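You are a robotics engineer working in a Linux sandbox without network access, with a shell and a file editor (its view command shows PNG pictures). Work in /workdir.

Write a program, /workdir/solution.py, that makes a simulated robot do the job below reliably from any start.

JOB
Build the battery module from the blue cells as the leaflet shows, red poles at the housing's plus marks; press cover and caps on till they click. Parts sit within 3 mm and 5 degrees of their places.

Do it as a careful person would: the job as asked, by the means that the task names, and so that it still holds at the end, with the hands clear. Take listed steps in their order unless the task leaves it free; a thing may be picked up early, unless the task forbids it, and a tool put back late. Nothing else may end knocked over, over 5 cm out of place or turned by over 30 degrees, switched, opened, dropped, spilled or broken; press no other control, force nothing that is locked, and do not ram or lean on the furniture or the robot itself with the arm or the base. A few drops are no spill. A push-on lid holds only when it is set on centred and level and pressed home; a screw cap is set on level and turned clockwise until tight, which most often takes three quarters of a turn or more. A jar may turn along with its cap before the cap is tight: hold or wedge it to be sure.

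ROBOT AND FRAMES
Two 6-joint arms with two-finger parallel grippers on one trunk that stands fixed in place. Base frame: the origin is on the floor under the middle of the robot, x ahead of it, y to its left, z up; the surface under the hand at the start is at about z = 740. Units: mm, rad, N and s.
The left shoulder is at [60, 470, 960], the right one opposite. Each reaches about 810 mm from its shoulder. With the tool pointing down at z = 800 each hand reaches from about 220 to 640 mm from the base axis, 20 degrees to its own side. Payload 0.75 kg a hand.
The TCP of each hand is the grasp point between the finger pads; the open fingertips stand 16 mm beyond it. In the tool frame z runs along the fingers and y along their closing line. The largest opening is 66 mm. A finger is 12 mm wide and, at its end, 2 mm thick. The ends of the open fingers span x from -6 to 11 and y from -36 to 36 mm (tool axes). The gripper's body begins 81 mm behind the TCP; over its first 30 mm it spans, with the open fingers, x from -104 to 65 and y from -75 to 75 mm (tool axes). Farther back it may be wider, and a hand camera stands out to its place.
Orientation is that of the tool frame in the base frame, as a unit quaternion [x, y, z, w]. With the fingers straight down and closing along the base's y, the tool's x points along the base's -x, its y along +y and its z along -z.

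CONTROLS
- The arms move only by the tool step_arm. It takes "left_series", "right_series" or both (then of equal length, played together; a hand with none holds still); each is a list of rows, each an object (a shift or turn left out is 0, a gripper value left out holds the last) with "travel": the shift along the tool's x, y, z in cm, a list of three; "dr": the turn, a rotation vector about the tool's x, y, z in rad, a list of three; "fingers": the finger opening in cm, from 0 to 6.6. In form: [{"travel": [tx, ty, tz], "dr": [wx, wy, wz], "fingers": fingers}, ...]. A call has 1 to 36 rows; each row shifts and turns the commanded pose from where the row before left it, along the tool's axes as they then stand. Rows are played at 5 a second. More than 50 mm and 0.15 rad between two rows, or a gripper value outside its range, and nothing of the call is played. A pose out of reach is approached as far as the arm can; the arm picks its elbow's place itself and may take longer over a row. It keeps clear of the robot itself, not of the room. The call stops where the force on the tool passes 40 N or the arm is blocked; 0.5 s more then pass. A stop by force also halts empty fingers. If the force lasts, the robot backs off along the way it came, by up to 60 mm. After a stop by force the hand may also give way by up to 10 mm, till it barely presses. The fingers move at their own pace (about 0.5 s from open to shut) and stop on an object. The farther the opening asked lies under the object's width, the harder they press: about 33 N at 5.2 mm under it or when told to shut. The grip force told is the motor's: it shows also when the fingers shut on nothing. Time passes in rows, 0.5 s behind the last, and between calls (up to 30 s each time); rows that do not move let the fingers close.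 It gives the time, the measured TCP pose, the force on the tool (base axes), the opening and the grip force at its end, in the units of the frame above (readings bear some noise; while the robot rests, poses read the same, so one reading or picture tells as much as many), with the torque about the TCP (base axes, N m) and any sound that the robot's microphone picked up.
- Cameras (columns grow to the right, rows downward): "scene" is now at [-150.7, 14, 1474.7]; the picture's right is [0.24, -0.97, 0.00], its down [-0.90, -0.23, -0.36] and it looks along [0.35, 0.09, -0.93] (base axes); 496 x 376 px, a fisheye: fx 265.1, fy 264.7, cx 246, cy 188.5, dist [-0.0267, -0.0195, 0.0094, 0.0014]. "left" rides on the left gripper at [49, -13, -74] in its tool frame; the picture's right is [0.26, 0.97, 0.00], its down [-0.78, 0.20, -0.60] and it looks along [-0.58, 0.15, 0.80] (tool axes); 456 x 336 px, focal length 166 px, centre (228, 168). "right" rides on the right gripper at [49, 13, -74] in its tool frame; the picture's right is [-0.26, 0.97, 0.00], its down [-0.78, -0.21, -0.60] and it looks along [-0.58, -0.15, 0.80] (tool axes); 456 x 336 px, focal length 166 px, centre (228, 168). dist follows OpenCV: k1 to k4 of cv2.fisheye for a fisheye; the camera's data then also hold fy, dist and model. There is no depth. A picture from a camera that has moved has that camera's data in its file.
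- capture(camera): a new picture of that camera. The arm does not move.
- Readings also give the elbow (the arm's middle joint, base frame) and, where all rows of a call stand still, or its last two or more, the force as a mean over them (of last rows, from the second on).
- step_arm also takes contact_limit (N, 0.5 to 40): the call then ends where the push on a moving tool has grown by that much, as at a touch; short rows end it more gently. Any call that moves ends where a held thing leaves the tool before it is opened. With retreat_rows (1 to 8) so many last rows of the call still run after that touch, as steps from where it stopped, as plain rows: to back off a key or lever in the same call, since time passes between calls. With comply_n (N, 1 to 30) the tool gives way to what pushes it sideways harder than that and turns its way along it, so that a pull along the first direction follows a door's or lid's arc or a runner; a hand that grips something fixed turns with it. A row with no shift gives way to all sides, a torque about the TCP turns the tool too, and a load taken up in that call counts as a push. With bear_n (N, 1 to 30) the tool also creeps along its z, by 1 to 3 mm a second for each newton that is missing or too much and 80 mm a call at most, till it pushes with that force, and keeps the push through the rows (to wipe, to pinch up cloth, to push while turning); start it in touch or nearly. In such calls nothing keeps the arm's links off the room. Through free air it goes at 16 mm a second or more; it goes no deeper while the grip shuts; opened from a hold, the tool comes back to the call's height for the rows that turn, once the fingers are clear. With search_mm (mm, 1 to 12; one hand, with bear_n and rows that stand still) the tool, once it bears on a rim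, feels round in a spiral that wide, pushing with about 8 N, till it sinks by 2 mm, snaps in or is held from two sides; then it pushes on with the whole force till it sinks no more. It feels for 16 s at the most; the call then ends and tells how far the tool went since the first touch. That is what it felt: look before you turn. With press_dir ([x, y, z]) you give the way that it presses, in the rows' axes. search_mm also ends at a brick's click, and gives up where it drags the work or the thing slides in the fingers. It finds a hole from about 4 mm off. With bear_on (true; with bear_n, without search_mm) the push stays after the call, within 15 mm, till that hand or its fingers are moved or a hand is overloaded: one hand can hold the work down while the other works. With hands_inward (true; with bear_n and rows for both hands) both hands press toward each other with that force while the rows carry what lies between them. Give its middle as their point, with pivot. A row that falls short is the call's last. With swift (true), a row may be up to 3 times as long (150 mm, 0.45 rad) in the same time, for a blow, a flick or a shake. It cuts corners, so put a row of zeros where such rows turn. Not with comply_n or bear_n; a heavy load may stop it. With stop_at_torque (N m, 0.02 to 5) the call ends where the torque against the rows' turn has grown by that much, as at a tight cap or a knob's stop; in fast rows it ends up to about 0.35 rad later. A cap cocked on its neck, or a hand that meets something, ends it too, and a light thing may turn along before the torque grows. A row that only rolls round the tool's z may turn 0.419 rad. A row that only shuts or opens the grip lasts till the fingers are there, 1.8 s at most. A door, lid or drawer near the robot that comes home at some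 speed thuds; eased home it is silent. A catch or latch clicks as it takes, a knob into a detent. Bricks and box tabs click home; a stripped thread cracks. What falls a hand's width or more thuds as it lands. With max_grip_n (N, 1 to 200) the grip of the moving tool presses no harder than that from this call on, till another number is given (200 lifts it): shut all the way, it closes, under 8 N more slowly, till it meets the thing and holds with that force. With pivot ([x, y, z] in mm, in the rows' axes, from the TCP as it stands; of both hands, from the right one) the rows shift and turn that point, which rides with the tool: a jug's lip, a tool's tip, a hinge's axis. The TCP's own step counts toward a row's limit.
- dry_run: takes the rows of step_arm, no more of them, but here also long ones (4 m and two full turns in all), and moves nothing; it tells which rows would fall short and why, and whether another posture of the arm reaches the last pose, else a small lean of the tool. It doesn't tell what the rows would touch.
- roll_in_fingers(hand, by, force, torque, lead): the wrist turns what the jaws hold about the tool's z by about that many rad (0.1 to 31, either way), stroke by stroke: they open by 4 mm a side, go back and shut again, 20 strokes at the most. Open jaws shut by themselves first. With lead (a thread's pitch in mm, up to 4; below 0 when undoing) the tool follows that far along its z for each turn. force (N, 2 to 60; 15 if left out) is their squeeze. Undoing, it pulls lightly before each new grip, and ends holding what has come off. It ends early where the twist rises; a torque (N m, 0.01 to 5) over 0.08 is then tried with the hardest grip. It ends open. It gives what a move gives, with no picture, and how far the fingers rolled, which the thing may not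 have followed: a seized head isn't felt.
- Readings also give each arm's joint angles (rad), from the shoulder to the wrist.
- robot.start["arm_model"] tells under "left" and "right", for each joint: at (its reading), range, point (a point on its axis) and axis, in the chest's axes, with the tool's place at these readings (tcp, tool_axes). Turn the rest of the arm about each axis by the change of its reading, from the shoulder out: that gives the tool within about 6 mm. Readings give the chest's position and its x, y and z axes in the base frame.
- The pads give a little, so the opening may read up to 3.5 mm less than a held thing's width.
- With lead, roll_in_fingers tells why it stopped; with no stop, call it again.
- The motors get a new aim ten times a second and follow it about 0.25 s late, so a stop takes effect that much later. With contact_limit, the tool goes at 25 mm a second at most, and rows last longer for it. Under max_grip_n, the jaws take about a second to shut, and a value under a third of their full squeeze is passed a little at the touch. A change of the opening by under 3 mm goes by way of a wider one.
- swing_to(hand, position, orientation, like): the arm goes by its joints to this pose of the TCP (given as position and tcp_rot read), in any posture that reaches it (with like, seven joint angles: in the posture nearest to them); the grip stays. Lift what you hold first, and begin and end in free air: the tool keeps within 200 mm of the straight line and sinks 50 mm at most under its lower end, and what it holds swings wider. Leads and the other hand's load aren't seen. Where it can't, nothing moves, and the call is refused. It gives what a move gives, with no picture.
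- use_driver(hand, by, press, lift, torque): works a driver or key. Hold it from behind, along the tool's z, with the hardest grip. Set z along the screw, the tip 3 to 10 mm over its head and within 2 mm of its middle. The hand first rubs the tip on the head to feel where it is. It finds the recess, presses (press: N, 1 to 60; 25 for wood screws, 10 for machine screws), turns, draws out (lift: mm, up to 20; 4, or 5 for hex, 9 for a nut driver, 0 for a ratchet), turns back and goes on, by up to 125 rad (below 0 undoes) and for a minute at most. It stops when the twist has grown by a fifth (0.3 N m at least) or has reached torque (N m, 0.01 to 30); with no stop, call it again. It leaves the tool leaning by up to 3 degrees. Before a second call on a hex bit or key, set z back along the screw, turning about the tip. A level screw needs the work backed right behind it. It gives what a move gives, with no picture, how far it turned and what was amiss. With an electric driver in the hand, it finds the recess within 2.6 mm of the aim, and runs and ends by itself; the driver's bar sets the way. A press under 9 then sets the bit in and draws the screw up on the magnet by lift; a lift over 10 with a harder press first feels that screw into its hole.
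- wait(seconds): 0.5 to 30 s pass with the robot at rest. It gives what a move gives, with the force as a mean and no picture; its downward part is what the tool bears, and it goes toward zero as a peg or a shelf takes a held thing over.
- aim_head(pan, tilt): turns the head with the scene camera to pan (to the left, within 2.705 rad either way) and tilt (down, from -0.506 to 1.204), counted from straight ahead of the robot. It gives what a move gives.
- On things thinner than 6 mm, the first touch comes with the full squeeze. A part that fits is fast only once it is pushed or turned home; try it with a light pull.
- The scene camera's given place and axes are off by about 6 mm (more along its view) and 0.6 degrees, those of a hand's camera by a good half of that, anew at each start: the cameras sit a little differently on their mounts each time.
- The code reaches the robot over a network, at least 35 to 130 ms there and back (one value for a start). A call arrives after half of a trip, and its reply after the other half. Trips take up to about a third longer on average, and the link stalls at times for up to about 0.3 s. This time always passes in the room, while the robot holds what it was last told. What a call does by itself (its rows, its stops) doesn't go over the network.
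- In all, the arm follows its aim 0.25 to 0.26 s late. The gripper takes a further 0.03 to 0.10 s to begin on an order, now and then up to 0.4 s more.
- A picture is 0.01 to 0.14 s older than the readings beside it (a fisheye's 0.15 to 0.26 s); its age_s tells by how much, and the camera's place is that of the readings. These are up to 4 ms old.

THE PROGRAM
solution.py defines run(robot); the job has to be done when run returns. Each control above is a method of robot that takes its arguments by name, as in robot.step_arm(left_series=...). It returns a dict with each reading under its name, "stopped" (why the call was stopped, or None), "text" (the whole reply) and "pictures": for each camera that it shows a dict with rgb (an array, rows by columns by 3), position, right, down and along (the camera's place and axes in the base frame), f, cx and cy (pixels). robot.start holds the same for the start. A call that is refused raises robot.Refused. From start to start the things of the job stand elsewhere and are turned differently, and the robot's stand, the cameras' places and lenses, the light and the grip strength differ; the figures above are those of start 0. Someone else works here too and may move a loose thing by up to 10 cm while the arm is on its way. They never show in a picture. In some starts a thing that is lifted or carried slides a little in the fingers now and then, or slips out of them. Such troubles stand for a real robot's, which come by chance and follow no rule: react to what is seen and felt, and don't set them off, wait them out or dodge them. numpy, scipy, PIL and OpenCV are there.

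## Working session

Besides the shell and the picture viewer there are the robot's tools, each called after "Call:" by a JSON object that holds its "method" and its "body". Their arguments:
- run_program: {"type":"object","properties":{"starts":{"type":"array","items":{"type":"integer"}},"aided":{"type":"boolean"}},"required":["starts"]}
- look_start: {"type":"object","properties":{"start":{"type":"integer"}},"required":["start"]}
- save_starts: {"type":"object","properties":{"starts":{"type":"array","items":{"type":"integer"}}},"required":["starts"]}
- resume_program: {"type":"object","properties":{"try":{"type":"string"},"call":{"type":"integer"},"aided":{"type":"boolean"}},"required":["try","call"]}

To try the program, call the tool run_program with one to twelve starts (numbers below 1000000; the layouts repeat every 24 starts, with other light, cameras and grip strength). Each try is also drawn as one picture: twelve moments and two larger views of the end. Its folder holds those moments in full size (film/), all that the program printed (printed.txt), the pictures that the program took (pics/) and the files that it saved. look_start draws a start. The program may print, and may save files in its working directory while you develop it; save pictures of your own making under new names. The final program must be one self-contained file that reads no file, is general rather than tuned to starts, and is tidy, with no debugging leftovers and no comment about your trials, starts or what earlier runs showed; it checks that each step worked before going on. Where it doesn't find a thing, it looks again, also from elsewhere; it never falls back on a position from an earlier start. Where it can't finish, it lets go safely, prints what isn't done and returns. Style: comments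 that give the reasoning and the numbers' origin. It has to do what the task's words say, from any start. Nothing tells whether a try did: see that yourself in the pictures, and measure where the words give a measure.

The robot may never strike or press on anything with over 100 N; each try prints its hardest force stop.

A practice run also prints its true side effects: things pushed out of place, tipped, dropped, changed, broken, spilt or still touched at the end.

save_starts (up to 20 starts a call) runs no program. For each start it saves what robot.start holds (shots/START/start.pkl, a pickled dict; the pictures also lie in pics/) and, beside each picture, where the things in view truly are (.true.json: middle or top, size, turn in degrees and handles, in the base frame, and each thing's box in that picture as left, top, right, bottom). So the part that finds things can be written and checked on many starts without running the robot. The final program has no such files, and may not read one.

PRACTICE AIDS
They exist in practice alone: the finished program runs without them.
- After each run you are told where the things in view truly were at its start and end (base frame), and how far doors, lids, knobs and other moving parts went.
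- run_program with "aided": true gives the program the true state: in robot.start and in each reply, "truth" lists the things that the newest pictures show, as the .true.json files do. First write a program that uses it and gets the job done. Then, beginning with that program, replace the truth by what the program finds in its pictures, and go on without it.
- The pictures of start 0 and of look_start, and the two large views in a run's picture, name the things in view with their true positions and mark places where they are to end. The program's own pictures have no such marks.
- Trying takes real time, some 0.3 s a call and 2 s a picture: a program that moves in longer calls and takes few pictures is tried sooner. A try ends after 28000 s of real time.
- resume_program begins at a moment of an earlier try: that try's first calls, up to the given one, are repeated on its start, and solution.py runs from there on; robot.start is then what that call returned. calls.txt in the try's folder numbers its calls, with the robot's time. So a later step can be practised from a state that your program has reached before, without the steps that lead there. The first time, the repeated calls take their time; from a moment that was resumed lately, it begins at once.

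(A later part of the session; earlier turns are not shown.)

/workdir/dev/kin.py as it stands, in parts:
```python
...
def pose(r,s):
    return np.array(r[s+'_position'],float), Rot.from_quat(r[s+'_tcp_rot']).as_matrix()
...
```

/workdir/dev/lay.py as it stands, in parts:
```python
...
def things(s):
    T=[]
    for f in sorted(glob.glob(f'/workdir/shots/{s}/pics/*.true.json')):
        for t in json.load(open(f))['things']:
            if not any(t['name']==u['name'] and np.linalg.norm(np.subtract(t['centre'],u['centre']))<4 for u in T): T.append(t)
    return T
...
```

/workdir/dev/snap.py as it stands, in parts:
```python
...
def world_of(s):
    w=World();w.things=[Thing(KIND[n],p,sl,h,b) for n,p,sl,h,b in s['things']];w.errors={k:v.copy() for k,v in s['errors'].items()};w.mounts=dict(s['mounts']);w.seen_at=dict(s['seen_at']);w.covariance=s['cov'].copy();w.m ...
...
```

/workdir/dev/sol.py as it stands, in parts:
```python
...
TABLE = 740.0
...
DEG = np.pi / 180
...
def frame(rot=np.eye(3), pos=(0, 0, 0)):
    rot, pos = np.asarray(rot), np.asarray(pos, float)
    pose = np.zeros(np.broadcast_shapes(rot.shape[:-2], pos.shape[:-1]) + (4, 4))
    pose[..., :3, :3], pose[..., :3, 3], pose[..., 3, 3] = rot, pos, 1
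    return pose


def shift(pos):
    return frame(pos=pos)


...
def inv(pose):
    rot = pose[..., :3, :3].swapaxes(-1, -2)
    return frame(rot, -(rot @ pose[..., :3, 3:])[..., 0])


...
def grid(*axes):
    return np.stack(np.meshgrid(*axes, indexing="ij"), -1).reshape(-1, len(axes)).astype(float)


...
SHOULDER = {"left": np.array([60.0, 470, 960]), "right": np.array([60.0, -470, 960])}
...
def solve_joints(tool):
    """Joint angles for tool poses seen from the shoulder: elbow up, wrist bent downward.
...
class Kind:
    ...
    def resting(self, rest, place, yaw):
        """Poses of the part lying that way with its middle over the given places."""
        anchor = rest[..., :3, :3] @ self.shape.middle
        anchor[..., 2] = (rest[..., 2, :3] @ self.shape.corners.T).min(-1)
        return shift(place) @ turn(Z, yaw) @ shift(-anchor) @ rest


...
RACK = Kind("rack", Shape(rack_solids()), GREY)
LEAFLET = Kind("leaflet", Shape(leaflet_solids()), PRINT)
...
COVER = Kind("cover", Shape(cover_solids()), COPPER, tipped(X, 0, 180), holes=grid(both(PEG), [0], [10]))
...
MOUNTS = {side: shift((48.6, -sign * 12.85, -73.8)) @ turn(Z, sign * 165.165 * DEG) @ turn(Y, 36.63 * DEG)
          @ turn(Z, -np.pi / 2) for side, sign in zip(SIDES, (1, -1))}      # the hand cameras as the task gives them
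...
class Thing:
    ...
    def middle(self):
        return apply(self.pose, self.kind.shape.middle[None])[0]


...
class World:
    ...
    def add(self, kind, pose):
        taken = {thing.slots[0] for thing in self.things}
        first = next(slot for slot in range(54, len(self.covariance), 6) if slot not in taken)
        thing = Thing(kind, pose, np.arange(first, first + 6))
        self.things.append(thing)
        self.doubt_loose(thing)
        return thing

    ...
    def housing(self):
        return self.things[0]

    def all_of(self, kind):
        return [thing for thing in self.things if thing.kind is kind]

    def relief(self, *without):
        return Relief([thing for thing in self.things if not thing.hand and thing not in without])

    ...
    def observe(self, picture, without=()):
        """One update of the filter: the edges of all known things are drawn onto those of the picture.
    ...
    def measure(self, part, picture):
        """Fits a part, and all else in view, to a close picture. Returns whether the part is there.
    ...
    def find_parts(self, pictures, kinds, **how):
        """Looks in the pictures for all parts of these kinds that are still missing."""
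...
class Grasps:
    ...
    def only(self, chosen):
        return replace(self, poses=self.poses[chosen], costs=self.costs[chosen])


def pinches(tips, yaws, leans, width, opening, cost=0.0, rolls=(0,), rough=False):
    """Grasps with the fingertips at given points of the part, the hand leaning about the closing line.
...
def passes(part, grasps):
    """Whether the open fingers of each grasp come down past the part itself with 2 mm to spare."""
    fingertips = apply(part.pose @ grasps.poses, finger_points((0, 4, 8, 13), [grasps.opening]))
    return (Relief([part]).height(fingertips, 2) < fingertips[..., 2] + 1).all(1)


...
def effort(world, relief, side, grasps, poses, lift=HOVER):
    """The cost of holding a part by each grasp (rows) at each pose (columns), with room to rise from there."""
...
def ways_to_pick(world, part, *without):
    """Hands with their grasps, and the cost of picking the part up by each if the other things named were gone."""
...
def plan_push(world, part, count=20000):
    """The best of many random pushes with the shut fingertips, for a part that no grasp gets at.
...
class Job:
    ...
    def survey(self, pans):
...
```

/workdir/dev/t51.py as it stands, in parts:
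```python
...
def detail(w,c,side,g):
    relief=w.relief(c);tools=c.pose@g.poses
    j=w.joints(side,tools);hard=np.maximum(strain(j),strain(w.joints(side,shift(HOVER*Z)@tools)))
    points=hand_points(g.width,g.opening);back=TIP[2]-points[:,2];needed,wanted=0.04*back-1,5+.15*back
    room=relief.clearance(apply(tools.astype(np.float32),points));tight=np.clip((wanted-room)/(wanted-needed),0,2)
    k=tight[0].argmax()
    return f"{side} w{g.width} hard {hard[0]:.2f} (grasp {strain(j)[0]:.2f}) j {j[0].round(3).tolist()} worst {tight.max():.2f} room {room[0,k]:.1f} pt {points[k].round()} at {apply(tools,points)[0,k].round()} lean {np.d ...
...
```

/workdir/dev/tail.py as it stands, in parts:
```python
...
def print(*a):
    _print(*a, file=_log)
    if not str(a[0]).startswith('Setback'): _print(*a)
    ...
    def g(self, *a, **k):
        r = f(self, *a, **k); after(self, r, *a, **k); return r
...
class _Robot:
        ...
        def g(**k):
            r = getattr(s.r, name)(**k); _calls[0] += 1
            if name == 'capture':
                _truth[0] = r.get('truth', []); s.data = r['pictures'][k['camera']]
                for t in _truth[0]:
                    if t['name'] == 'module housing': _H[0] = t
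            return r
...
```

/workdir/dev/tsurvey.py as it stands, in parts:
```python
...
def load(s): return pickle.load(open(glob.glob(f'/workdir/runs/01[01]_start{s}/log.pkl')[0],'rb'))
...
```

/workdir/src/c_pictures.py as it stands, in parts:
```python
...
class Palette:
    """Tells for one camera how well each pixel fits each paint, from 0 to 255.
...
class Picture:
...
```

View /tmp/m.png

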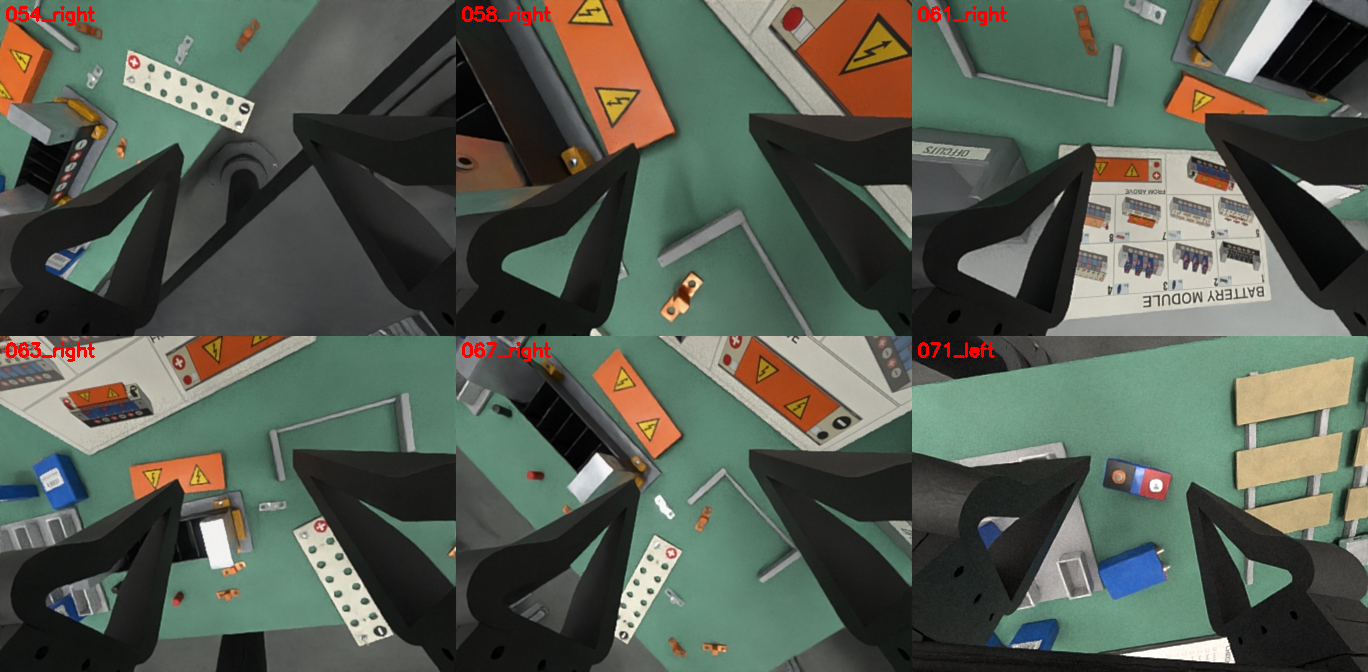

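```bash
cd /workdir && for d in runs/02[3-5]_* runs/03[4-6]_*; do f=$d/trace.txt; [ -f $f ] || f=$d/printed.txt; n=$(grep -c "is not where it was" $f); if [ $n -gt 0 ]; then echo "$d: $(grep -n 'is not where it was' $f | head -3 | tr '\n' ' ')"; fi; done; cat dev/t51.py; cat dev/tplan.py
```

```text
runs/023_start248: 5:Setback: the black cap is not where it was 10:Setback: the black cap is not where it was 
runs/023_start252: 2:Setback: the silver strap is not where it was 
runs/023_start254: 2:Setback: the copper strap is not where it was 5:Setback: the cover is not where it was 
runs/023_start256: 2:Setback: the black cap is not where it was 
runs/024_start253: 373:Setback: the copper strap is not where it was 
runs/024_start263: 392:Setback: the copper strap is not where it was 
runs/025_start270: 491:Setback: the copper strap is not where it was 
runs/025_start271: 574:Setback: the cover is not where it was 
runs/025_start272: 113:Setback: the cell is not where it was 
runs/025_start273: 592:Setback: the black cap is not where it was 
runs/025_start274: 423:Setback: the copper strap is not where it was 
runs/034_start301: 1:Setback: the copper strap is not where it was 
runs/034_start304: 1:Setback: the silver strap is not where it was 
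runs/034_start306: 1:Setback: the copper strap is not where it was 
runs/034_start309: 1:Setback: the red cap is not where it was 
runs/034_start310: 2:Setback: the copper strap is not where it was 
runs/034_start311: 6:Setback: the copper strap is not where it was 
runs/035_start313: 1:Setback: the copper strap is not where it was 
runs/035_start314: 4:Setback: the cell is not where it was 
runs/035_start316: 1:Setback: the cover is not where it was 
runs/035_start317: 7:Setback: the cell is not where it was 
runs/035_start322: 1:Setback: the cover is not where it was 
runs/036_start317: 351:Setback: the cell is not where it was 
from snap import *
import sys,time
def case(start):
    f=sorted(glob.glob(f'/workdir/runs/028_start{start}/snap*.pkl'))[-1]
    s,w,p,c=load(f)
    cells=w.all_of(CELL)
    if start==289:
        c=[t for t in cells if t.hand][0];c.hand=None
        H=w.housing.pose
        c.pose=CELL.resting(turn(Y,np.pi/2),(622,44,TABLE),(39)*DEG)
    else:
        c=min(cells,key=lambda t:t.middle[2])
    for t in cells:
        if t is not c: t.built_in=True
    return w,c
def detail(w,c,side,g):
    relief=w.relief(c);tools=c.pose@g.poses
    j=w.joints(side,tools);hard=np.maximum(strain(j),strain(w.joints(side,shift(HOVER*Z)@tools)))
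    points=hand_points(g.width,g.opening);back=TIP[2]-points[:,2];needed,wanted=0.04*back-1,5+.15*back
    room=relief.clearance(apply(tools.astype(np.float32),points));tight=np.clip((wanted-room)/(wanted-needed),0,2)
    k=tight[0].argmax()
    return f"{side} w{g.width} hard {hard[0]:.2f} (grasp {strain(j)[0]:.2f}) j {j[0].round(3).tolist()} worst {tight.max():.2f} room {room[0,k]:.1f} pt {points[k].round()} at {apply(tools,points)[0,k].round()} lean {np.degrees(np.arccos(-tools[0,2,2])):.0f} roll {tools[0,2,1]:.2f}"
if __name__=='__main__':
  for start in (289,298,293,290):
    w,c=case(start)
    holds,costs=ways_to_pick(w,c)
    rows=[(side,g.only([k])) for side,g in holds for k in range(len(g.poses))]
    print(start,c.middle,c.pose[:3,2].round(2))
    for i in np.argsort(costs)[:4]: print('  ',round(costs[i],1),detail(w,c,*rows[i]))
from tsurvey import *
KN={k.name:k for k in FIXTURES+PARTS}
def world(s):
    D=pickle.load(open(f'/tmp/w{s}.pkl','rb'));w=World();w.errors=D[-1];w.mat=Shape([(D[-2],MAT)])
    for n,p in D[:-3]: w.add(KN[n],p)
    return w
def steps(H):
    S=[(CELL,[shift((SLOTS[k],0,4))@turn(Z,np.pi*(k%2))],112) for k in (0,2,4,1,3,5)]+[(CARRIER,[shift((0,0,94))],25)]
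    two=lambda x,y:[shift((x,y,98.7))@turn(Z,a) for a in(0,np.pi)]
    S+=[(COPPER_STRAP,two(x,y),25) for x,y in((-60,16),(0,16),(60,16),(-30,-16),(30,-16))]+[(SILVER_STRAP,two(x,-16),25) for x in(-90,90)]
    S+=[(COVER,two(0,0),25)]+[(k,[shift((x,-16,101))@turn(Z,a*DEG) for a in range(0,360,20)],25) for k,x in((RED_CAP,-105),(BLACK_CAP,105))]
    return [(k,H@np.array(g),l) for k,g,l in S]
def tag(l):
    g=l.grasp.poses[0]
    return l.side[0]+('%d'%round(np.degrees(np.arccos(np.clip(-g[2,2],-1,1)))) if l.home else '' if l.stop is not None else '?')+('~' if l.grasp.rough else "x" if abs(g[0,1])>.9 and 'cap' not in l.part.kind.name else '')
if __name__=='__main__':
  for s in eval(sys.argv[1]):
    w=world(s);H=w.all_of(HOUSING)[0].pose;t0=time.time();o=[];S=steps(H)
    module=[Thing(k,g[0],None) for k,g,l in S]
    for part in sorted([t for t in w.things if t.kind in PARTS and t.kind is not CELL],key=lambda t:t.kind in SMALL):
        later=Relief([t for t in w.things if t is not part and t.kind is not CELL and (t.kind is not CARRIER)]+module)
        c=min(effort(w,later,side,g,part.pose[None]).min() for side in SIDES for g in GRASPS[part.kind] if not g.rough)
        if c>=6:
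            k,goals,lift=[x for x in S if x[0] is part.kind][0]
            l=plan(w,part,goals,lift,Relief([t for t in w.things if t is not part]+module))
            o.append(f'[{k.name[:3]}{part.middle[:2].round().astype(int)} {c:.0f} {tag(l)}:{l.cost:.0f}'+('!!]' if l.cost>=HOPELESS else ']'))
            if l.cost<DARING and l.stop is not None: part.pose=l.stop
    for kind,goals,lift in S:
        parts=[t for t in w.all_of(kind) if not t.built_in];txt=''
        if not parts: o.append('none');continue
        for leg in range(5):
            part=min(parts,key=lambda p:plan(w,p,goals,lift,stops=()).cost);l=plan(w,part,goals,lift)
            if leg==0: c0=l.cost;p0=part.middle
            txt+=tag(l)
            if l.stop is None or l.cost>=HOPELESS: break
            part.pose=l.stop;parts=[part]
        part.pose=goals[0];part.built_in=True
        o.append(f'{txt}' + (f':{c0:.0f}' if c0>15 else '')+(f'!!{kind.name}{p0.round()}' if c0>=HOPELESS else ''))
    print(s,H[:2,3].round(),'%.0fs'%(time.time()-t0),' '.join(o),flush=True)
```

```bash
cd /workdir && cat src/f_arms.py; sed -n 60,154p src/a_geometry.py
```

```text
# ----------------------------------------------------------------------------------------------------------------- arms
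# A joint comes to rest off its command: by SAG for each N m of weight, and short by its friction. Both were fitted to
# readings, with these masses (link, place, kg), and are added to the rows in advance.

MASSES = ((1, 0.7 * UPPER_ARM, 0.79), (2, 105 * Z, 0.32), (3, -45 * Z, 0.41), (4, 40 * Z, 0.115),
          (5, (-10, 0, 95), 0.65))
SAG = np.array([0, 2.8, 2.6, 15, 9.5, 0]) / 1000
FRICTION = np.array([4.7, 4.4, 5.3, 1, 1, 4.6]) / 1000
LOAD_FRICTION = np.array([0, 1.1, 0.45, 2.5, 1.5, 0]) / 1000
SCATTER = spread(0.8, 0.13)         # every call's aim is off by about this, anew each time
UNSURE = spread(10, 1.5)            # how well the command is known after the robot has changed it by itself
BRISK, GENTLE, CREEP = 30.0, 14.0, 4.0      # mm a row; 300 mm count as 1 rad


def torques(joints, load):
    frames, total = chain(joints), np.zeros(joints.shape)
    for last, place, mass in MASSES + ((5, HAND * Z, load),):
        centre = apply(frames[last], np.array([place], float))[..., 0, :]
        for joint in range(last + 1):
            moment = np.cross(centre - frames[joint][..., :3, 3], -9.81e-3 * mass * Z)
            total[..., joint] += (frames[joint][..., :3, :3] @ AXES[joint] * moment).sum(-1)
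    return total


def eased(length):
    """Stations along a way of so many full rows, with a soft start and a softer end."""
    for count in range(1, 99):
        speeds = np.minimum(1, np.minimum(np.arange(1, count + 1) / 2.5, np.arange(count, 0, -1) / 4))
        if speeds.sum() >= length:
            return np.cumsum(speeds) * length / speeds.sum()


def row_lengths(joints):
    """The tool's steps from each posture to the next, and their sizes in mm."""
    tools = chain(joints)[-1]
    steps = untwist(inv(tools[:-1]) @ tools[1:])
    return steps, np.maximum(np.linalg.norm(steps[:, :3], axis=1), 300 * np.linalg.norm(steps[:, 3:], axis=1))


class Arm:
    """Moves one arm in true poses: the world's estimate of its errors and its sag and friction are allowed for.

    Rows only add to the robot's command, which can't be read. So the command (aim, as joint angles) and the strength of
    the friction are estimated by a small Kalman filter from where free moves end.
    """

    def __init__(self, robot, world, side):
        self.robot, self.world, self.side = robot, world, side
        self.reply, self.palette, self.picture = robot.start, Palette(), None
        self.held, self.opening, self.sounds = None, 66, ""
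        self.friction, self.covariance = 1.0, np.diag([0] * 6 + [0.15 ** 2])
        self.aim, self.ways = self.command(self.joints, 0), np.zeros(6)
        self.doubt_aim(spread(2, 0.4))

    @property
    def joints(self):
        return read_joints(self.reply, self.side)

    @property
    def tool(self):
        return self.world.tool(self.side, self.joints)

    @property
    def gap(self):
        return self.reply[self.side + "_finger_gap"]

    # ---- the command

    def yielding(self, joints, push=0):
        """The sag and the friction of each joint, in rad, while the tool pushes down with so many N."""
        weight = torques(joints, (self.held.kind.mass if self.held else 0) - push / 9.81)
        return SAG * weight, FRICTION + LOAD_FRICTION * np.abs(weight)

    def command(self, joints, ways, push=0):
        """What to command for the joints to arrive at these angles, each coming from the given way (-1 to 1)."""
        sag, friction = self.yielding(joints, push)
        return joints - sag + ways * self.friction * friction

    def doubt_aim(self, doubt):
        carry = adjoint(chain(self.aim)[-1]) * doubt
        self.covariance[:6, :6] += carry @ carry.T

    def learn(self, miss, moved):
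        """One update of the filter after a free move. Returns whether the miss can be put down to the command."""
        to_joints = np.linalg.inv(jacobian(self.aim))
        rows = np.c_[to_joints @ adjoint(inv(chain(self.aim)[-1])), -self.ways * self.yielding(self.joints)[1]]
        # A joint that hardly moved may stick anywhere within its friction, and so tells only of a miss beyond that.
        noise = np.where(np.abs(miss) > 0.015, 0.009, 0.02)
        noise[(np.abs(self.ways) > 0.99) & (np.abs(moved) > 0.01)] = 0.0015
        total = rows @ self.covariance @ rows.T + (to_joints * SCATTER ** 2) @ to_joints.T + np.diag(noise ** 2)
        if miss @ np.linalg.solve(total, miss) > 60:
            self.doubt_aim(UNSURE)
            return False
        gain = self.covariance @ rows.T @ np.linalg.inv(total)
        change = gain @ miss
        self.aim, self.friction = self.aim + rows[:, :6] @ change[:6], self.friction + change[6]
        self.covariance = self.covariance - gain @ rows @ self.covariance
        self.doubt_aim(spread(0.08, 0.01))
        return True

    def call(self, rows, **options):
        try:
            self.reply = self.robot.step_arm(**{self.side + "_series": rows}, **options)
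        except self.robot.Refused as refusal:
            raise Setback(f"a move was refused: {refusal}") from refusal
        self.sounds += str(self.reply.get("heard", ""))
        if self.reply["stopped"] or options:
            self.aim = self.command(self.joints, 0, options.get("bear_n", 0))
            self.doubt_aim(UNSURE)
        return self.reply["stopped"]

    def send(self, aims, opening=None):
        """Plays a series of commands, split up where a row would be too long. Returns why it was stopped, if it was."""
        aims = np.vstack([self.aim, aims])
        while (long := np.flatnonzero(row_lengths(aims)[1] > 42)).size:
            aims = np.insert(aims, long + 1, (aims[long] + aims[long + 1]) / 2, 0)
        steps = row_lengths(aims)[0]
        for first in range(0, len(steps), 35):
            rows = [{"travel": (step[:3] / 10).tolist(), "dr": step[3:].tolist()} for step in steps[first:first + 35]]
            if opening is not None:
                rows[0]["fingers"] = opening / 10
            if stopped := self.call(rows + [{}]):
                return stopped
            self.aim = aims[first + len(rows)]
        return None

    def play(self, path, pace, opening=None):
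        """Follows joint angles. Returns why it was stopped, if it was."""
        path = np.vstack([self.joints, path])
        marks = np.r_[0, np.cumsum(row_lengths(path)[1] / pace + 1e-9)]
        calls = int(marks[-1] / 30) + 1
        for number in range(calls):
            stations = number * marks[-1] / calls + eased(marks[-1] / calls)
            targets = np.array([np.interp(stations, marks, angles) for angles in path.T]).T
            # A joint that has less than 1.5 mrad to go is left in the middle of its friction, where it stays put.
            ways = [np.zeros(6)]
            for change in np.diff(targets, axis=0, prepend=self.joints[None]):
                ways.append(np.clip(ways[-1] + change / 0.0015, -1, 1))
            self.ways = ways[-1]
            if stopped := self.send(self.command(targets, np.array(ways[1:])), opening):
                return stopped
        return None

    # ---- moves

    def line(self, *poses):
        """Joint angles that take the tool straight from each pose to the next."""
        shares = np.arange(1, 13) / 12
        return np.vstack([self.world.joints(self.side, start @ twist(np.outer(shares, untwist(inv(start) @ end))))
                          for start, end in zip((self.tool,) + poses, poses)])

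    def off(self, pose, points):
        """How far points that ride on the tool are from where this pose of it would have them."""
        return apply(self.tool, points) - apply(pose, points)

    def move(self, path, pace=GENTLE, opening=None):
        """A move through free air."""
        def missed():
            return np.abs(self.off(self.world.tool(self.side, path[-1]), TIP[None])).max()

        start = self.joints
        stopped = self.play(path, pace, opening)
        for _ in range(2):
            if stopped or not self.learn(self.joints - path[-1], self.joints - start) or missed() < 6:
                break
            start = self.joints
            stopped = self.play(path[-1:], GENTLE)
        if stopped or missed() > 9:
            raise Setback(stopped or f"something is in the way of the {self.side} hand")

    def travel(self, pose, opening=None):
        gaps = self.gap, self.gap if opening is None else opening
        path = route(self.world, self.side, self.joints, self.world.joints(self.side, pose), gaps, self.held)
        self.move(path[1:], BRISK, opening)

    def rise(self, height):
        self.move(self.line(shift(height * Z) @ self.tool))

    def lower(self, pose, height, pace):
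        """Comes straight down onto a pose from that height, having made up for any sideways error above it.

        The arm gives by about 1 mm for each N, so a touch on the way is gentle.
        """
        if stopped := self.play(self.line(shift(height * Z) @ pose, pose), pace):
            raise Setback(stopped)

    def press(self, force):
        """Pushes straight down and eases off again, by commanding the sag that such a force would cause."""
        pushes = force * np.r_[np.linspace(0.1, 1, 8), 1, 1, np.linspace(0.8, 0, 5)]
        if stopped := self.send([self.command(self.joints, self.ways * (push > 0), push) for push in pushes]):
            raise Setback(stopped)

    def feel_for_hole(self):
        self.call([{}], bear_n=8, search_mm=4, press_dir=(-self.tool[2, :3]).tolist())

    def drag(self, way):
        """Bears down, which takes 2 s to build up, and keeps that push along the way."""
        axes = self.tool[:3, :3]
        self.call([{}] * 10 + [{"travel": (way @ axes / 200).tolist()}] * 20, bear_n=12, press_dir=(-axes[2]).tolist())

    def grip(self, opening):
        self.call([{"fingers": opening / 10}, {}])

    def capture(self):
        reply = self.robot.capture(camera=self.side)
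        self.sounds += str(reply.get("heard", ""))
        self.picture = Picture(self.side, reply["pictures"][self.side], self.palette, self.reply)
        self.world.place_camera(self.picture)
        return self.picture
def twist(step):
    """The pose for six numbers: a shift and a rotation vector."""
    step = np.array(step, float)
    return frame(Rotation.from_rotvec(step[..., 3:]).as_matrix(), step[..., :3])


def untwist(pose):
    return np.concatenate([pose[..., :3, 3], Rotation.from_matrix(pose[..., :3, :3]).as_rotvec()], -1)


def adjoint(pose):
    """Carries a small twist from the pose's own axes into those that the pose is given in."""
    rot = pose[:3, :3]
    return np.block([[rot, np.cross(pose[:3, 3], rot.T).T], [np.zeros((3, 3)), rot]])


def spread(mm, degrees):
    """Six standard deviations from one or three for the shift and one or three for the turn."""
    return np.r_[np.ones(3) * mm, np.ones(3) * degrees * DEG]


def unit(vectors):
    return vectors / (np.linalg.norm(vectors, axis=-1, keepdims=True) + 1e-12)


def grid(*axes):
    return np.stack(np.meshgrid(*axes, indexing="ij"), -1).reshape(-1, len(axes)).astype(float)


def ramp(value, none, full):
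    return np.clip((value - none) / (full - none), 0, 1)


def both(value):
    return -value, value


# ------------------------------------------------------------------------------------------------------- arm kinematics
# Lengths and joint ranges are those of robot.start["arm_model"]. The left arm's three roll joints count the other way
# round; the program flips them when it reads them, so that one set of formulas serves both arms.

SHOULDER = {"left": np.array([60.0, 470, 960]), "right": np.array([60.0, -470, 960])}
UPPER_ARM = np.array([59.5, 0, 300])
FOREARM = 300.0
HAND = 199.75
LINKS = (np.zeros(3), np.zeros(3), UPPER_ARM, FOREARM * Z, np.zeros(3), np.zeros(3))
AXES = (Z, Y, Y, Z, Y, Z)
DOWN = turn(Y, np.pi)
TIP = np.array([3.5, 0, 16.3])      # midway between the fingertips, in the tool's axes


def read_joints(reply, side):
    sense = -1 if side == "left" else 1
    return np.delete(reply[side + "_joint angles"], 2) * np.array([sense, 1, 1, sense, 1, sense])


def chain(joints):
    """The frames of the six joints and of the tool, seen from the shoulder."""
    frames = [np.eye(4)]
    for link, axis, angle in zip(LINKS, AXES, np.moveaxis(joints, -1, 0)):
        frames.append(frames[-1] @ shift(link) @ turn(axis, angle))
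    return frames[1:] + [frames[-1] @ shift(HAND * Z)]


def jacobian(joints):
    """The tool's twist, in its own axes, for a turn of each joint."""
    *frames, tool = chain(joints)
    return np.array([adjoint(inv(tool) @ joint)[:, 3:] @ axis for joint, axis in zip(frames, AXES)]).T


def solve_joints(tool):
    """Joint angles for tool poses seen from the shoulder: elbow up, wrist bent downward.

    A pose out of reach gives a straight elbow, which strain() rules out.
    """
    wrist = tool[..., :3, 3] - HAND * tool[..., :3, 2]
    upper, kink = np.linalg.norm(UPPER_ARM), np.arctan2(UPPER_ARM[0], UPPER_ARM[2])
    bend = np.arccos(np.clip(((wrist ** 2).sum(-1) - upper ** 2 - FOREARM ** 2) / (2 * upper * FOREARM), -1, 1))
    swing = np.arctan2(wrist[..., 1], wrist[..., 0])
    lean = (np.arctan2(np.hypot(wrist[..., 0], wrist[..., 1]), wrist[..., 2])
            - np.arctan2(FOREARM * np.sin(bend), upper + FOREARM * np.cos(bend)))
    rest = turn(Y, -lean - bend) @ turn(Z, -swing) @ tool
    return np.stack([swing, lean - kink, bend + kink, np.arctan2(rest[..., 1, 2], rest[..., 0, 2]),
                     np.arccos(np.clip(rest[..., 2, 2], -1, 1)), np.arctan2(rest[..., 2, 1], -rest[..., 2, 0])], -1)


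def strain(joints):
    """0 for an easy posture, 1 at the border of the usable ones.

    The borders are the joints' ranges, and a nearly straight elbow or wrist, where the arm follows its rows badly.
    """
    low = np.array([-2.0, -1.7, 0.5, -2.95, 0.25, -2.95])
    high = np.array([2.0, 1.217, 2.9, 2.95, 2.13, 2.95])
    margin = np.array([0.2, 0.1, 0.45, 0.3, 0.35, 0.2])
    return np.maximum(1 - np.minimum(joints - low, high - joints) / margin, 0).max(-1)
```

```bash
cd /workdir && cat src/*.py > dev/sol.py && cd dev && cat > t56.py <<'EOF'
from t51 import *
import sol
s=pickle.load(open('/workdir/runs/036_start322/survey.pkl','rb'))
for x,y,yaw in ((630,-15,90),(628,-25,85),(635,0,85),(632,-40,85)):
    w=world_of(s);c=w.all_of(COVER)[0]
    print('was',c.middle,np.degrees(np.arctan2(c.pose[1,0],c.pose[0,0])),w.housing.middle,w.all_of(LEAFLET)[0].middle, w.all_of(RACK)[0].middle)
    d=w.housing.middle-(535,0,0)
    c.pose=COVER.resting(np.eye(4),(x+d[0],y+d[1],TABLE),yaw*DEG)
    holds,costs=ways_to_pick(w,c)
    rows=[(side,g.only([k])) for side,g in holds for k in range(len(g.poses))]
    print(c.middle)
    for i in np.argsort(costs)[:3]: print('  ',round(costs[i],1),detail(w,c,*rows[i]))
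    t0=time.time();r=plan_push(w,c);print('  push',r[0],r[1],r[2][:3,3],r[3][:3,3],time.time()-t0)
EOF
python3 t56.py
```

```text
was [667.3 -88.9 748. ] -94.45123908883015 [538.    7.8 789.7] [847.2 -62.4 873.6] [ 635.1 -292.   746. ]
[633.   -7.2 748. ]
   157.7 right w59 hard 1.33 (grasp 1.33) j [0.426, 1.25, 0.654, 0.844, 0.865, 1.691] worst 2.00 room -10.1 pt [-12. -47. -10.] at [583. -88. 753.] lean 45 roll 0.12
   166.1 right w59 hard 1.32 (grasp 1.32) j [0.502, 1.249, 0.64, 0.766, 0.737, -1.25] worst 2.00 room -20.3 pt [  4.  54. -27.] at [570. -50. 775.] lean 45 roll -0.12
   167.4 right w59 hard 1.33 (grasp 1.33) j [0.494, 1.25, 0.653, 0.783, 0.737, 1.867] worst 2.00 room -20.3 pt [  4. -54. -27.] at [570. -50. 775.] lean 45 roll 0.12
  push inf left [582.  -92.7 757.8] [629.4 -90.2 757.8] 2.4469664096832275
was [667.3 -88.9 748. ] -94.45123908883015 [538.    7.8 789.7] [847.2 -62.4 873.6] [ 635.1 -292.   746. ]
[631.  -17.2 748. ]
   155.7 right w59 hard 1.31 (grasp 1.31) j [0.441, 1.248, 0.642, 0.839, 0.882, -1.454] worst 2.00 room -19.9 pt [  4.  51. -27.] at [571. -85. 775.] lean 45 roll -0.12
   158.9 right w59 hard 1.35 (grasp 1.35) j [0.503, 1.252, 0.59, 0.591, 0.839, 2.012] worst 2.00 room -35.1 pt [-15. -50. -18.] at [571. -69. 760.] lean 39 roll 0.12
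   163.9 right w59 hard 1.40 (grasp 1.40) j [0.512, 1.257, 0.567, 0.575, 0.845, -1.105] worst 2.00 room -35.1 pt [ 22.  50. -18.] at [571. -69. 760.] lean 39 roll -0.12
  push inf left [573.3 -97.8 757.8] [620.8 -99.4 757.8] 2.402707099914551
was [667.3 -88.9 748. ] -94.45123908883015 [538.    7.8 789.7] [847.2 -62.4 873.6] [ 635.1 -292.   746. ]
[638.    7.8 748. ]
   172.0 right w59 hard 1.38 (grasp 1.38) j [0.535, 1.255, 0.584, 0.506, 0.767, 2.193] worst 2.00 room -30.2 pt [-18. -51. -27.] at [571. -59. 765.] lean 39 roll 0.12
   172.4 right w59 hard 1.47 (grasp 1.47) j [0.492, 1.264, 0.565, 0.59, 0.856, 2.009] worst 2.00 room -30.6 pt [-18. -54. -27.] at [569. -81. 764.] lean 39 roll 0.12
   177.7 right w59 hard 1.52 (grasp 1.52) j [0.501, 1.269, 0.541, 0.574, 0.861, -1.108] worst 2.00 room -17.3 pt [  4.  54. -27.] at [571. -63. 778.] lean 39 roll -0.12
  push inf left [580.3 -72.8 757.8] [627.8 -74.4 757.8] 2.2059836387634277
was [667.3 -88.9 748. ] -94.45123908883015 [538.    7.8 789.7] [847.2 -62.4 873.6] [ 635.1 -292.   746. ]
[635.  -32.2 748. ]
   153.8 right w59 hard 1.30 (grasp 1.30) j [0.471, 1.247, 0.66, 0.808, 0.773, 1.807] worst 2.00 room -35.6 pt [-18. -54. -27.] at [570. -78. 759.] lean 45 roll 0.12
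   154.3 right w59 hard 1.30 (grasp 1.30) j [0.462, 1.247, 0.532, 0.467, 1.016, -1.165] worst 2.00 room -14.6 pt [  4.  54. -27.] at [ 570. -106.  780.] lean 31 roll -0.12
   155.2 right w59 hard 1.31 (grasp 1.31) j [0.408, 1.248, 0.668, 0.852, 0.895, 1.814] worst 2.00 room -11.0 pt [ -9. -44.  -3.] at [584. -87. 752.] lean 45 roll 0.00
  push 291.69218521191505 right [ 612.7 -142.3  758.7] [617.6 -92.8 758.7] 2.2397916316986084
```

```bash
cd /workdir/dev && cat > t57.py <<'EOF'
from t51 import *
import json
def pic(run,name,pal,gap=66):
    f=f'/workdir/runs/{run}/pics/{name}.png'
    d=json.load(open(f[:-3]+'json'));d['rgb']=np.ascontiguousarray(cv2.imread(f)[...,::-1]);c=name.split('_')[-1]
    told=frame(Rotation.from_matrix(np.array([d["right"], d["down"], d["along"]]).T).as_matrix(),d['position'])
    q=solve_joints(inv(shift(SHOULDER[c]))@told@inv(MOUNTS[c]));s=-1 if c=='left' else 1
    return Picture(c,d,pal,{c+'_joint angles':np.insert(q*np.array([s,1,1,s,1,s]),2,0),c+'_finger_gap':gap})
if __name__=='__main__':
    s=pickle.load(open('/workdir/runs/036_start322/survey.pkl','rb'))
    w=world_of(s);pal=Palette();w.things.remove(w.all_of(COVER)[0])
    P=[pic('035_start322',n,pal) for n in ('058_right','061_right','063_right','067_right')]
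    for p in P: w.observe(p)
    w.find_parts(P,[COVER],near=((640,-40),150),unusual=True)
    c=w.all_of(COVER)[0]
    for p in P: print(w.measure(c,p))
    print(c.middle,np.degrees(np.arctan2(c.pose[1,0],c.pose[0,0])),w.housing.middle)
    pickle.dump(dict(things=[(t.kind.name, t.pose, t.slots, t.hand, t.built_in) for t in w.things], errors=dict(w.errors), mounts=dict(w.mounts), seen_at=dict(w.seen_at), cov=w.covariance.copy(), mat=w.mat.solids[0]),open('/tmp/w322.pkl','wb'))
    st=pickle.load(open('/workdir/shots/0/start.pkl','rb')) if glob.glob('/workdir/shots/0/start.pkl') else None
    if st: print([j['range'] for j in st['arm_model']['right']['joints']] if 'joints' in st['arm_model']['right'] else st['arm_model']['right'])
EOF
python3 t57.py; sed -n 1,243p ../src/b_shapes.py | sed -n 120,243p
```

```text
True
True
True
True
[640.1 -29.5 748.7] -95.8210832564277 [538.    7.9 789.7]
{'at': [1.07914, 0.43965, 0.0, 0.96656, 0.00157, 1.75964, 1.07303], 'range': [[-3.05433, 3.05433], [-1.81514, 1.22173], [0.0, 0.0], [0.03491, 3.10669], [-3.05433, 3.05433], [-1.8326, 2.19911], [-3.05433, 3.05433]], 'point': [[60.0, -470.0, -48.1], [60.0, -470.0, 0.0], [60.0, -470.0, 0.0], [145.7, -309.9, 246.1], [238.8, -136.0, 278.9], [285.4, -49.0, 295.3], [284.1, -51.2, 190.6]], 'axis': [[0.0, 0.0, 1.0], [-0.8816, 0.472, 0.0], [0.0, 0.0, 0.0], [-0.8816, 0.472, 0.0], [0.4656, 0.8697, 0.1639], [-0.8817, 0.4718, 0.0015], [-0.0128, -0.0207, -0.9997]], 'slides': [False, False, False, False, False, False, False], 'tcp': [282.9, -53.2, 95.6], 'tool_axes': [[-0.9999, -0.0056, 0.0121], [-0.0058, 0.9998, -0.0206], [-0.012, -0.0207, -0.9997]]}
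    solids = [(grid(both(90), both(32), (0, FLOOR)), BLACK), (grid(both(140), both(54.5), (-6, 0)), GREY)]
    for sign in both(1):
        solids += [(grid(both(118.5), (sign * 30, sign * 32.2), (0, 49)), BLACK),
                   (grid((sign * 90, sign * 118.5), both(29.9), (0, 94)), GREY),
                   (grid((sign * 118, sign * 132), both(24.6), (0, 16.5)), YELLOW)]
        solids += [(grid((sign * 94, sign * 118), (y * 33, y * 46.3), (0, 17)), YELLOW) for y in both(1)]
    solids += [(grid((x - 0.55, x + 0.55), both(31), (0, 48.8)), BLACK) for x in SLOTS[1:] - PITCH / 2]
    solids += [(disc(x, 30, 12.3, (-32.3, -31))[:, [0, 2, 1]], GREY if slot % 2 else RED)
               for slot, x in enumerate(SLOTS)]
    return solids


def carrier_solids():
    solids = [(grid(both(118.8), both(29.2), (0, 3.8)), WHITE)]
    solids += [(disc(x, y, 6.7, (-0.01, 3.81)), HOLE) for x in SLOTS for y in both(POLE)]
    solids += [(grid(both(length), both(width), (3.5, 3.95)) + (sign * END_STUD, 14, 0), WHITE)     # plus and minus
               for sign, length, width in ((-1, 7, 2), (-1, 2, 7), (1, 7, 2))]
    for sign, mark in ((-1, RED), (1, BLACK)):
        solids += [(disc(sign * END_STUD, 14, 10.6, (3.5, 3.9)), mark),
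                   (disc(sign * END_STUD, -POLE, 6.8, (3.5, 4.6)), GREY),
                   (disc(sign * END_STUD, -POLE, 2.4, (4, 18), 8), GREY),
                   (disc(sign * PEG, 0, 2.2, (3.5, 9), 8), WHITE)]
    return solids


def strap_solids(paint):
    return [(grid(both(22.4), both(6.4), (0, 2)), paint), (grid(both(4.3), both(6.4), (1.9, 10.2)), paint),
            *[(disc(x, 0, 3.3, (-0.01, 2.01)), HOLE) for x in both(PITCH / 2)]]


def cover_solids():
    solids = [(grid(both(83.1), both(29.1), (13.5, 16)), COPPER)]
    for sign in both(1):
        warning = [(sign * x, sign * y, z) for x, y in ((22.7, -18), (57.3, -18), (40, 13.2)) for z in (15, 16.1)]
        solids += [(grid(both(83.1), (sign * 26.6, sign * 29.1), (0, 13.6)), COPPER), (np.array(warning), YELLOW)]
    return solids


def cap_solids(paint):
    return [(disc(0, 0, 7.6, (0, 19.6), 16), paint)]


def tray_solids():
    solids = [(grid(both(114.4), both(114.4), (0, 6)), GREY)]
    for x, y, sign in grid((-85, 0, 85), both(70), both(1)):
        solids += [(grid((x + sign * 14, x + sign * 17), (y - 33, y + 33), (5, 25.7)), GREY),
                   (grid((x - 17, x + 17), (y + sign * 30, y + sign * 33), (5, 25.7)), GREY)]
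    return solids


def rack_solids():
    return [(grid(both(90), (36.5, 40.4), (0, 3.5)), GREY),
            *[(grid((x - 4.8, x + 4.8), both(40), (0, 11.5)), GREY) for x in both(90)]]


def leaflet_solids():
    return [(np.array([(x, y, z) for x in both(210) for y, z in ((-94, 0), (54, 266), (96, 0))], float), PRINT)]


def bin_solids():
    profile = ((65, -98, 0), (75, -117, 45), (75, -117, 68), (75, -65, 125), (75, 117, 125), (68, 113, 0))
    return [(np.array([(sign * x, y, z) for x, y, z in profile for sign in both(1)], float), PRINT)]


def finger_solids(sign):
    """One finger as its camera sees it, in the tool's axes with the jaws shut; the second solid is a generous mask."""
    blade = [(8.5, 0.1, 16.3), (8.5, 0.6, 16.3), (-1.5, 0.1, 16.3), (-1.5, 0.6, 16.3), (-27.5, 7.2, -56),
             (20, 7.2, -56), (17.7, 22.5, -31), (-19, 22.5, -31), (20, 22.5, -56), (-27, 22.5, -56)]
    root = [(x, y, z) for x in (-27, 22) for y, z in ((10, -28), (30, -31), (50, -44), (70, -62), (5, -66))]
    return [(np.array(corners, float) * (1, sign, 1), FINGER) for corners in (blade, root)]


FINGERS = [Shape(finger_solids(sign)) for sign in both(1)]


@dataclass(eq=False)
class Kind:
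    name: str
    shape: Shape
    paint: int                                      # what it mostly looks like
    rests: list = field(default_factory=lambda: [np.eye(4)])       # the ways it can lie, the usual ones first
    usual: int = 1                                  # how many of these are usual
    count: int = 1
    mass: float = 0.0                               # kg, where the arm notices it
    lookalikes: list = ()                           # changes of pose that only small details give away; first, none
    holes: np.ndarray = None                        # where studs pass through it
    studs: np.ndarray = None

    def resting(self, rest, place, yaw):
        """Poses of the part lying that way with its middle over the given places."""
        anchor = rest[..., :3, :3] @ self.shape.middle
        anchor[..., 2] = (rest[..., 2, :3] @ self.shape.corners.T).min(-1)
        return shift(place) @ turn(Z, yaw) @ shift(-anchor) @ rest


def tipped(axis, *degrees):
    return [turn(axis, angle * DEG) for angle in degrees]


FLIPS = tipped(X, 0, 180) + tipped(Y, 180) + tipped(Z, 180)
HOUSING = Kind("housing", Shape(housing_solids()), BLACK)
TRAY = Kind("tray", Shape(tray_solids()), GREY)
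RACK = Kind("rack", Shape(rack_solids()), GREY)
LEAFLET = Kind("leaflet", Shape(leaflet_solids()), PRINT)
BIN = Kind("bin", Shape(bin_solids()), PRINT)
CLIPBOARD = Kind("clipboard", Shape([(grid(both(114), both(160), (0, 5)), PRINT)]), PRINT)
CELL = Kind("cell", Shape(cell_solids()), BLUE, tipped(Y, 0, 90, -90, 45, -45) + tipped(X, 90, -90), 5, 6, 0.48,
            [shift(CELL_HEIGHT / 2 * Z) @ flip @ shift(-CELL_HEIGHT / 2 * Z) for flip in FLIPS],
            studs=grid([0], both(POLE), [96]))
CARRIER = Kind("carrier", Shape(carrier_solids()), WHITE, tipped(X, 0, 163),      # on its back it rests on its studs
               lookalikes=[shift((x, 0, 1.9)) @ flip @ shift(-1.9 * Z) for x in (0, -PITCH, PITCH) for flip in FLIPS],
               holes=grid(SLOTS, both(POLE), [2]),
               studs=np.r_[grid(both(END_STUD), [-POLE], [10]), grid(both(PEG), [0], [8])])
COVER = Kind("cover", Shape(cover_solids()), COPPER, tipped(X, 0, 180), holes=grid(both(PEG), [0], [10]))
STRAP_HOLES = grid(both(PITCH / 2), [0], [1])
STRAP_RESTS = tipped(X, 0, 90) + tipped(Y, 156)     # on its back a strap rests on the hump and one end
COPPER_STRAP = Kind("copper strap", Shape(strap_solids(COPPER)), COPPER, STRAP_RESTS, 1, 5, holes=STRAP_HOLES)
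SILVER_STRAP = Kind("silver strap", Shape(strap_solids(GREY)), GREY, STRAP_RESTS, 1, 2, holes=STRAP_HOLES)
RED_CAP = Kind("red cap", Shape(cap_solids(RED)), RED, tipped(X, 0, 90), holes=np.array([10 * Z]))
BLACK_CAP = Kind("black cap", Shape(cap_solids(BLACK)), BLACK, tipped(X, 0, 90), holes=np.array([10 * Z]))
FIXTURES = (HOUSING, TRAY, RACK, LEAFLET, BIN, CLIPBOARD)
PARTS = (CELL, CARRIER, COVER, COPPER_STRAP, RED_CAP, SILVER_STRAP, BLACK_CAP)
CAPS = (RED_CAP, BLACK_CAP)
SMALL = (COPPER_STRAP, SILVER_STRAP) + CAPS
```

```bash
cd /workdir/dev && cat > t58.py <<'EOF'
from t51 import *
s=pickle.load(open('/tmp/w322.pkl','rb'));w=world_of(s);c=w.all_of(COVER)[0];c.pose=COVER.resting(np.eye(4),(*c.middle[:2],TABLE),-95.8*DEG)
rel=w.relief(c)
for xs in ([60],[68],[75],[80]):
  for z in (4,9):
    g=pinches(grid(np.r_[xs,np.negative(xs)],[0],[z]),np.add.outer((0,180),range(-20,21,4)).ravel(),range(0,66,4),59,66,3,(-14,-10,-7,-4,0,4,7,10,14),True)
    e=effort(w,rel,'right',g,c.pose[None])[:,0];i=e.argmin()
    print(xs,z,round(e[i],1),detail(w,c,'right',g.only([i])), passes(c,g.only([i])), 'skew %.0f'%np.degrees(np.arcsin(g.poses[i][0,1])))
t0=time.time()
for n in (20000,200000):
    r=plan_push(w,c,n);print('  push',r[0],r[1],r[2][:3,3],r[3][:3,3],time.time()-t0)
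EOF
python3 t58.py
```

```text
[60] 4 124.4 right w59 hard 0.90 (grasp 0.90) j [0.354, 1.207, 0.836, 1.223, 0.855, -1.384] worst 1.07 room 0.0 pt [ 25.  54. -27.] at [ 570. -111.  774.] lean 57 roll 0.24 [False] skew -16
[60] 9 13.3 right w59 hard 0.99 (grasp 0.99) j [0.352, 1.216, 0.801, 1.185, 0.886, -1.437] worst 0.99 room 2.7 pt [ 63. -24. -73.] at [ 625. -195.  755.] lean 57 roll 0.17 [False] skew -12
[68] 4 6.8 right w59 hard 0.55 (grasp 0.55) j [0.369, 1.172, 0.827, 1.012, 0.84, -1.164] worst 0.80 room 4.0 pt [  4.  59. -46.] at [ 572. -115.  809.] lean 50 roll 0.24 [False] skew -19
[68] 9 6.1 right w59 hard 0.73 (grasp 0.73) j [0.369, 1.19, 0.772, 0.961, 0.889, -1.29] worst 0.76 room 4.0 pt [  4.  55. -37.] at [ 574. -116.  798.] lean 48 roll 0.12 [False] skew -12
[75] 4 4.9 right w59 hard 0.39 (grasp 0.39) j [0.358, 1.156, 0.86, 1.025, 0.84, -1.191] worst 0.63 room 4.0 pt [ 22.  50. -18.] at [ 575. -115.  776.] lean 50 roll 0.24 [False] skew -19
[75] 9 4.7 right w59 hard 0.60 (grasp 0.60) j [0.37, 1.177, 0.761, 0.868, 0.907, -1.13] worst 0.59 room 6.0 pt [  4.  59. -37.] at [ 572. -117.  805.] lean 45 roll 0.17 [False] skew -16
[80] 4 4.6 right w59 hard 0.29 (grasp 0.29) j [0.35, 1.146, 0.882, 1.034, 0.839, -1.209] worst 0.51 room 6.0 pt [  4.  54. -27.] at [ 578. -115.  796.] lean 50 roll 0.24 [ True] skew -19
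[80] 9 4.0 right w59 hard 0.32 (grasp 0.32) j [0.366, 1.149, 0.82, 0.888, 0.887, -1.656] worst 0.43 room 3.8 pt [-7. 41.  3.] at [ 589. -106.  767.] lean 45 roll -0.17 [ True] skew 4
  push 184.43542816324333 right [ 602.4 -130.6  759.1] [605.  -87.4 759.1] 2.4810729026794434
  push 188.5050632844316 right [ 652.1 -138.1  759. ] [653.  -94.8 759. ] 13.285627365112305
```

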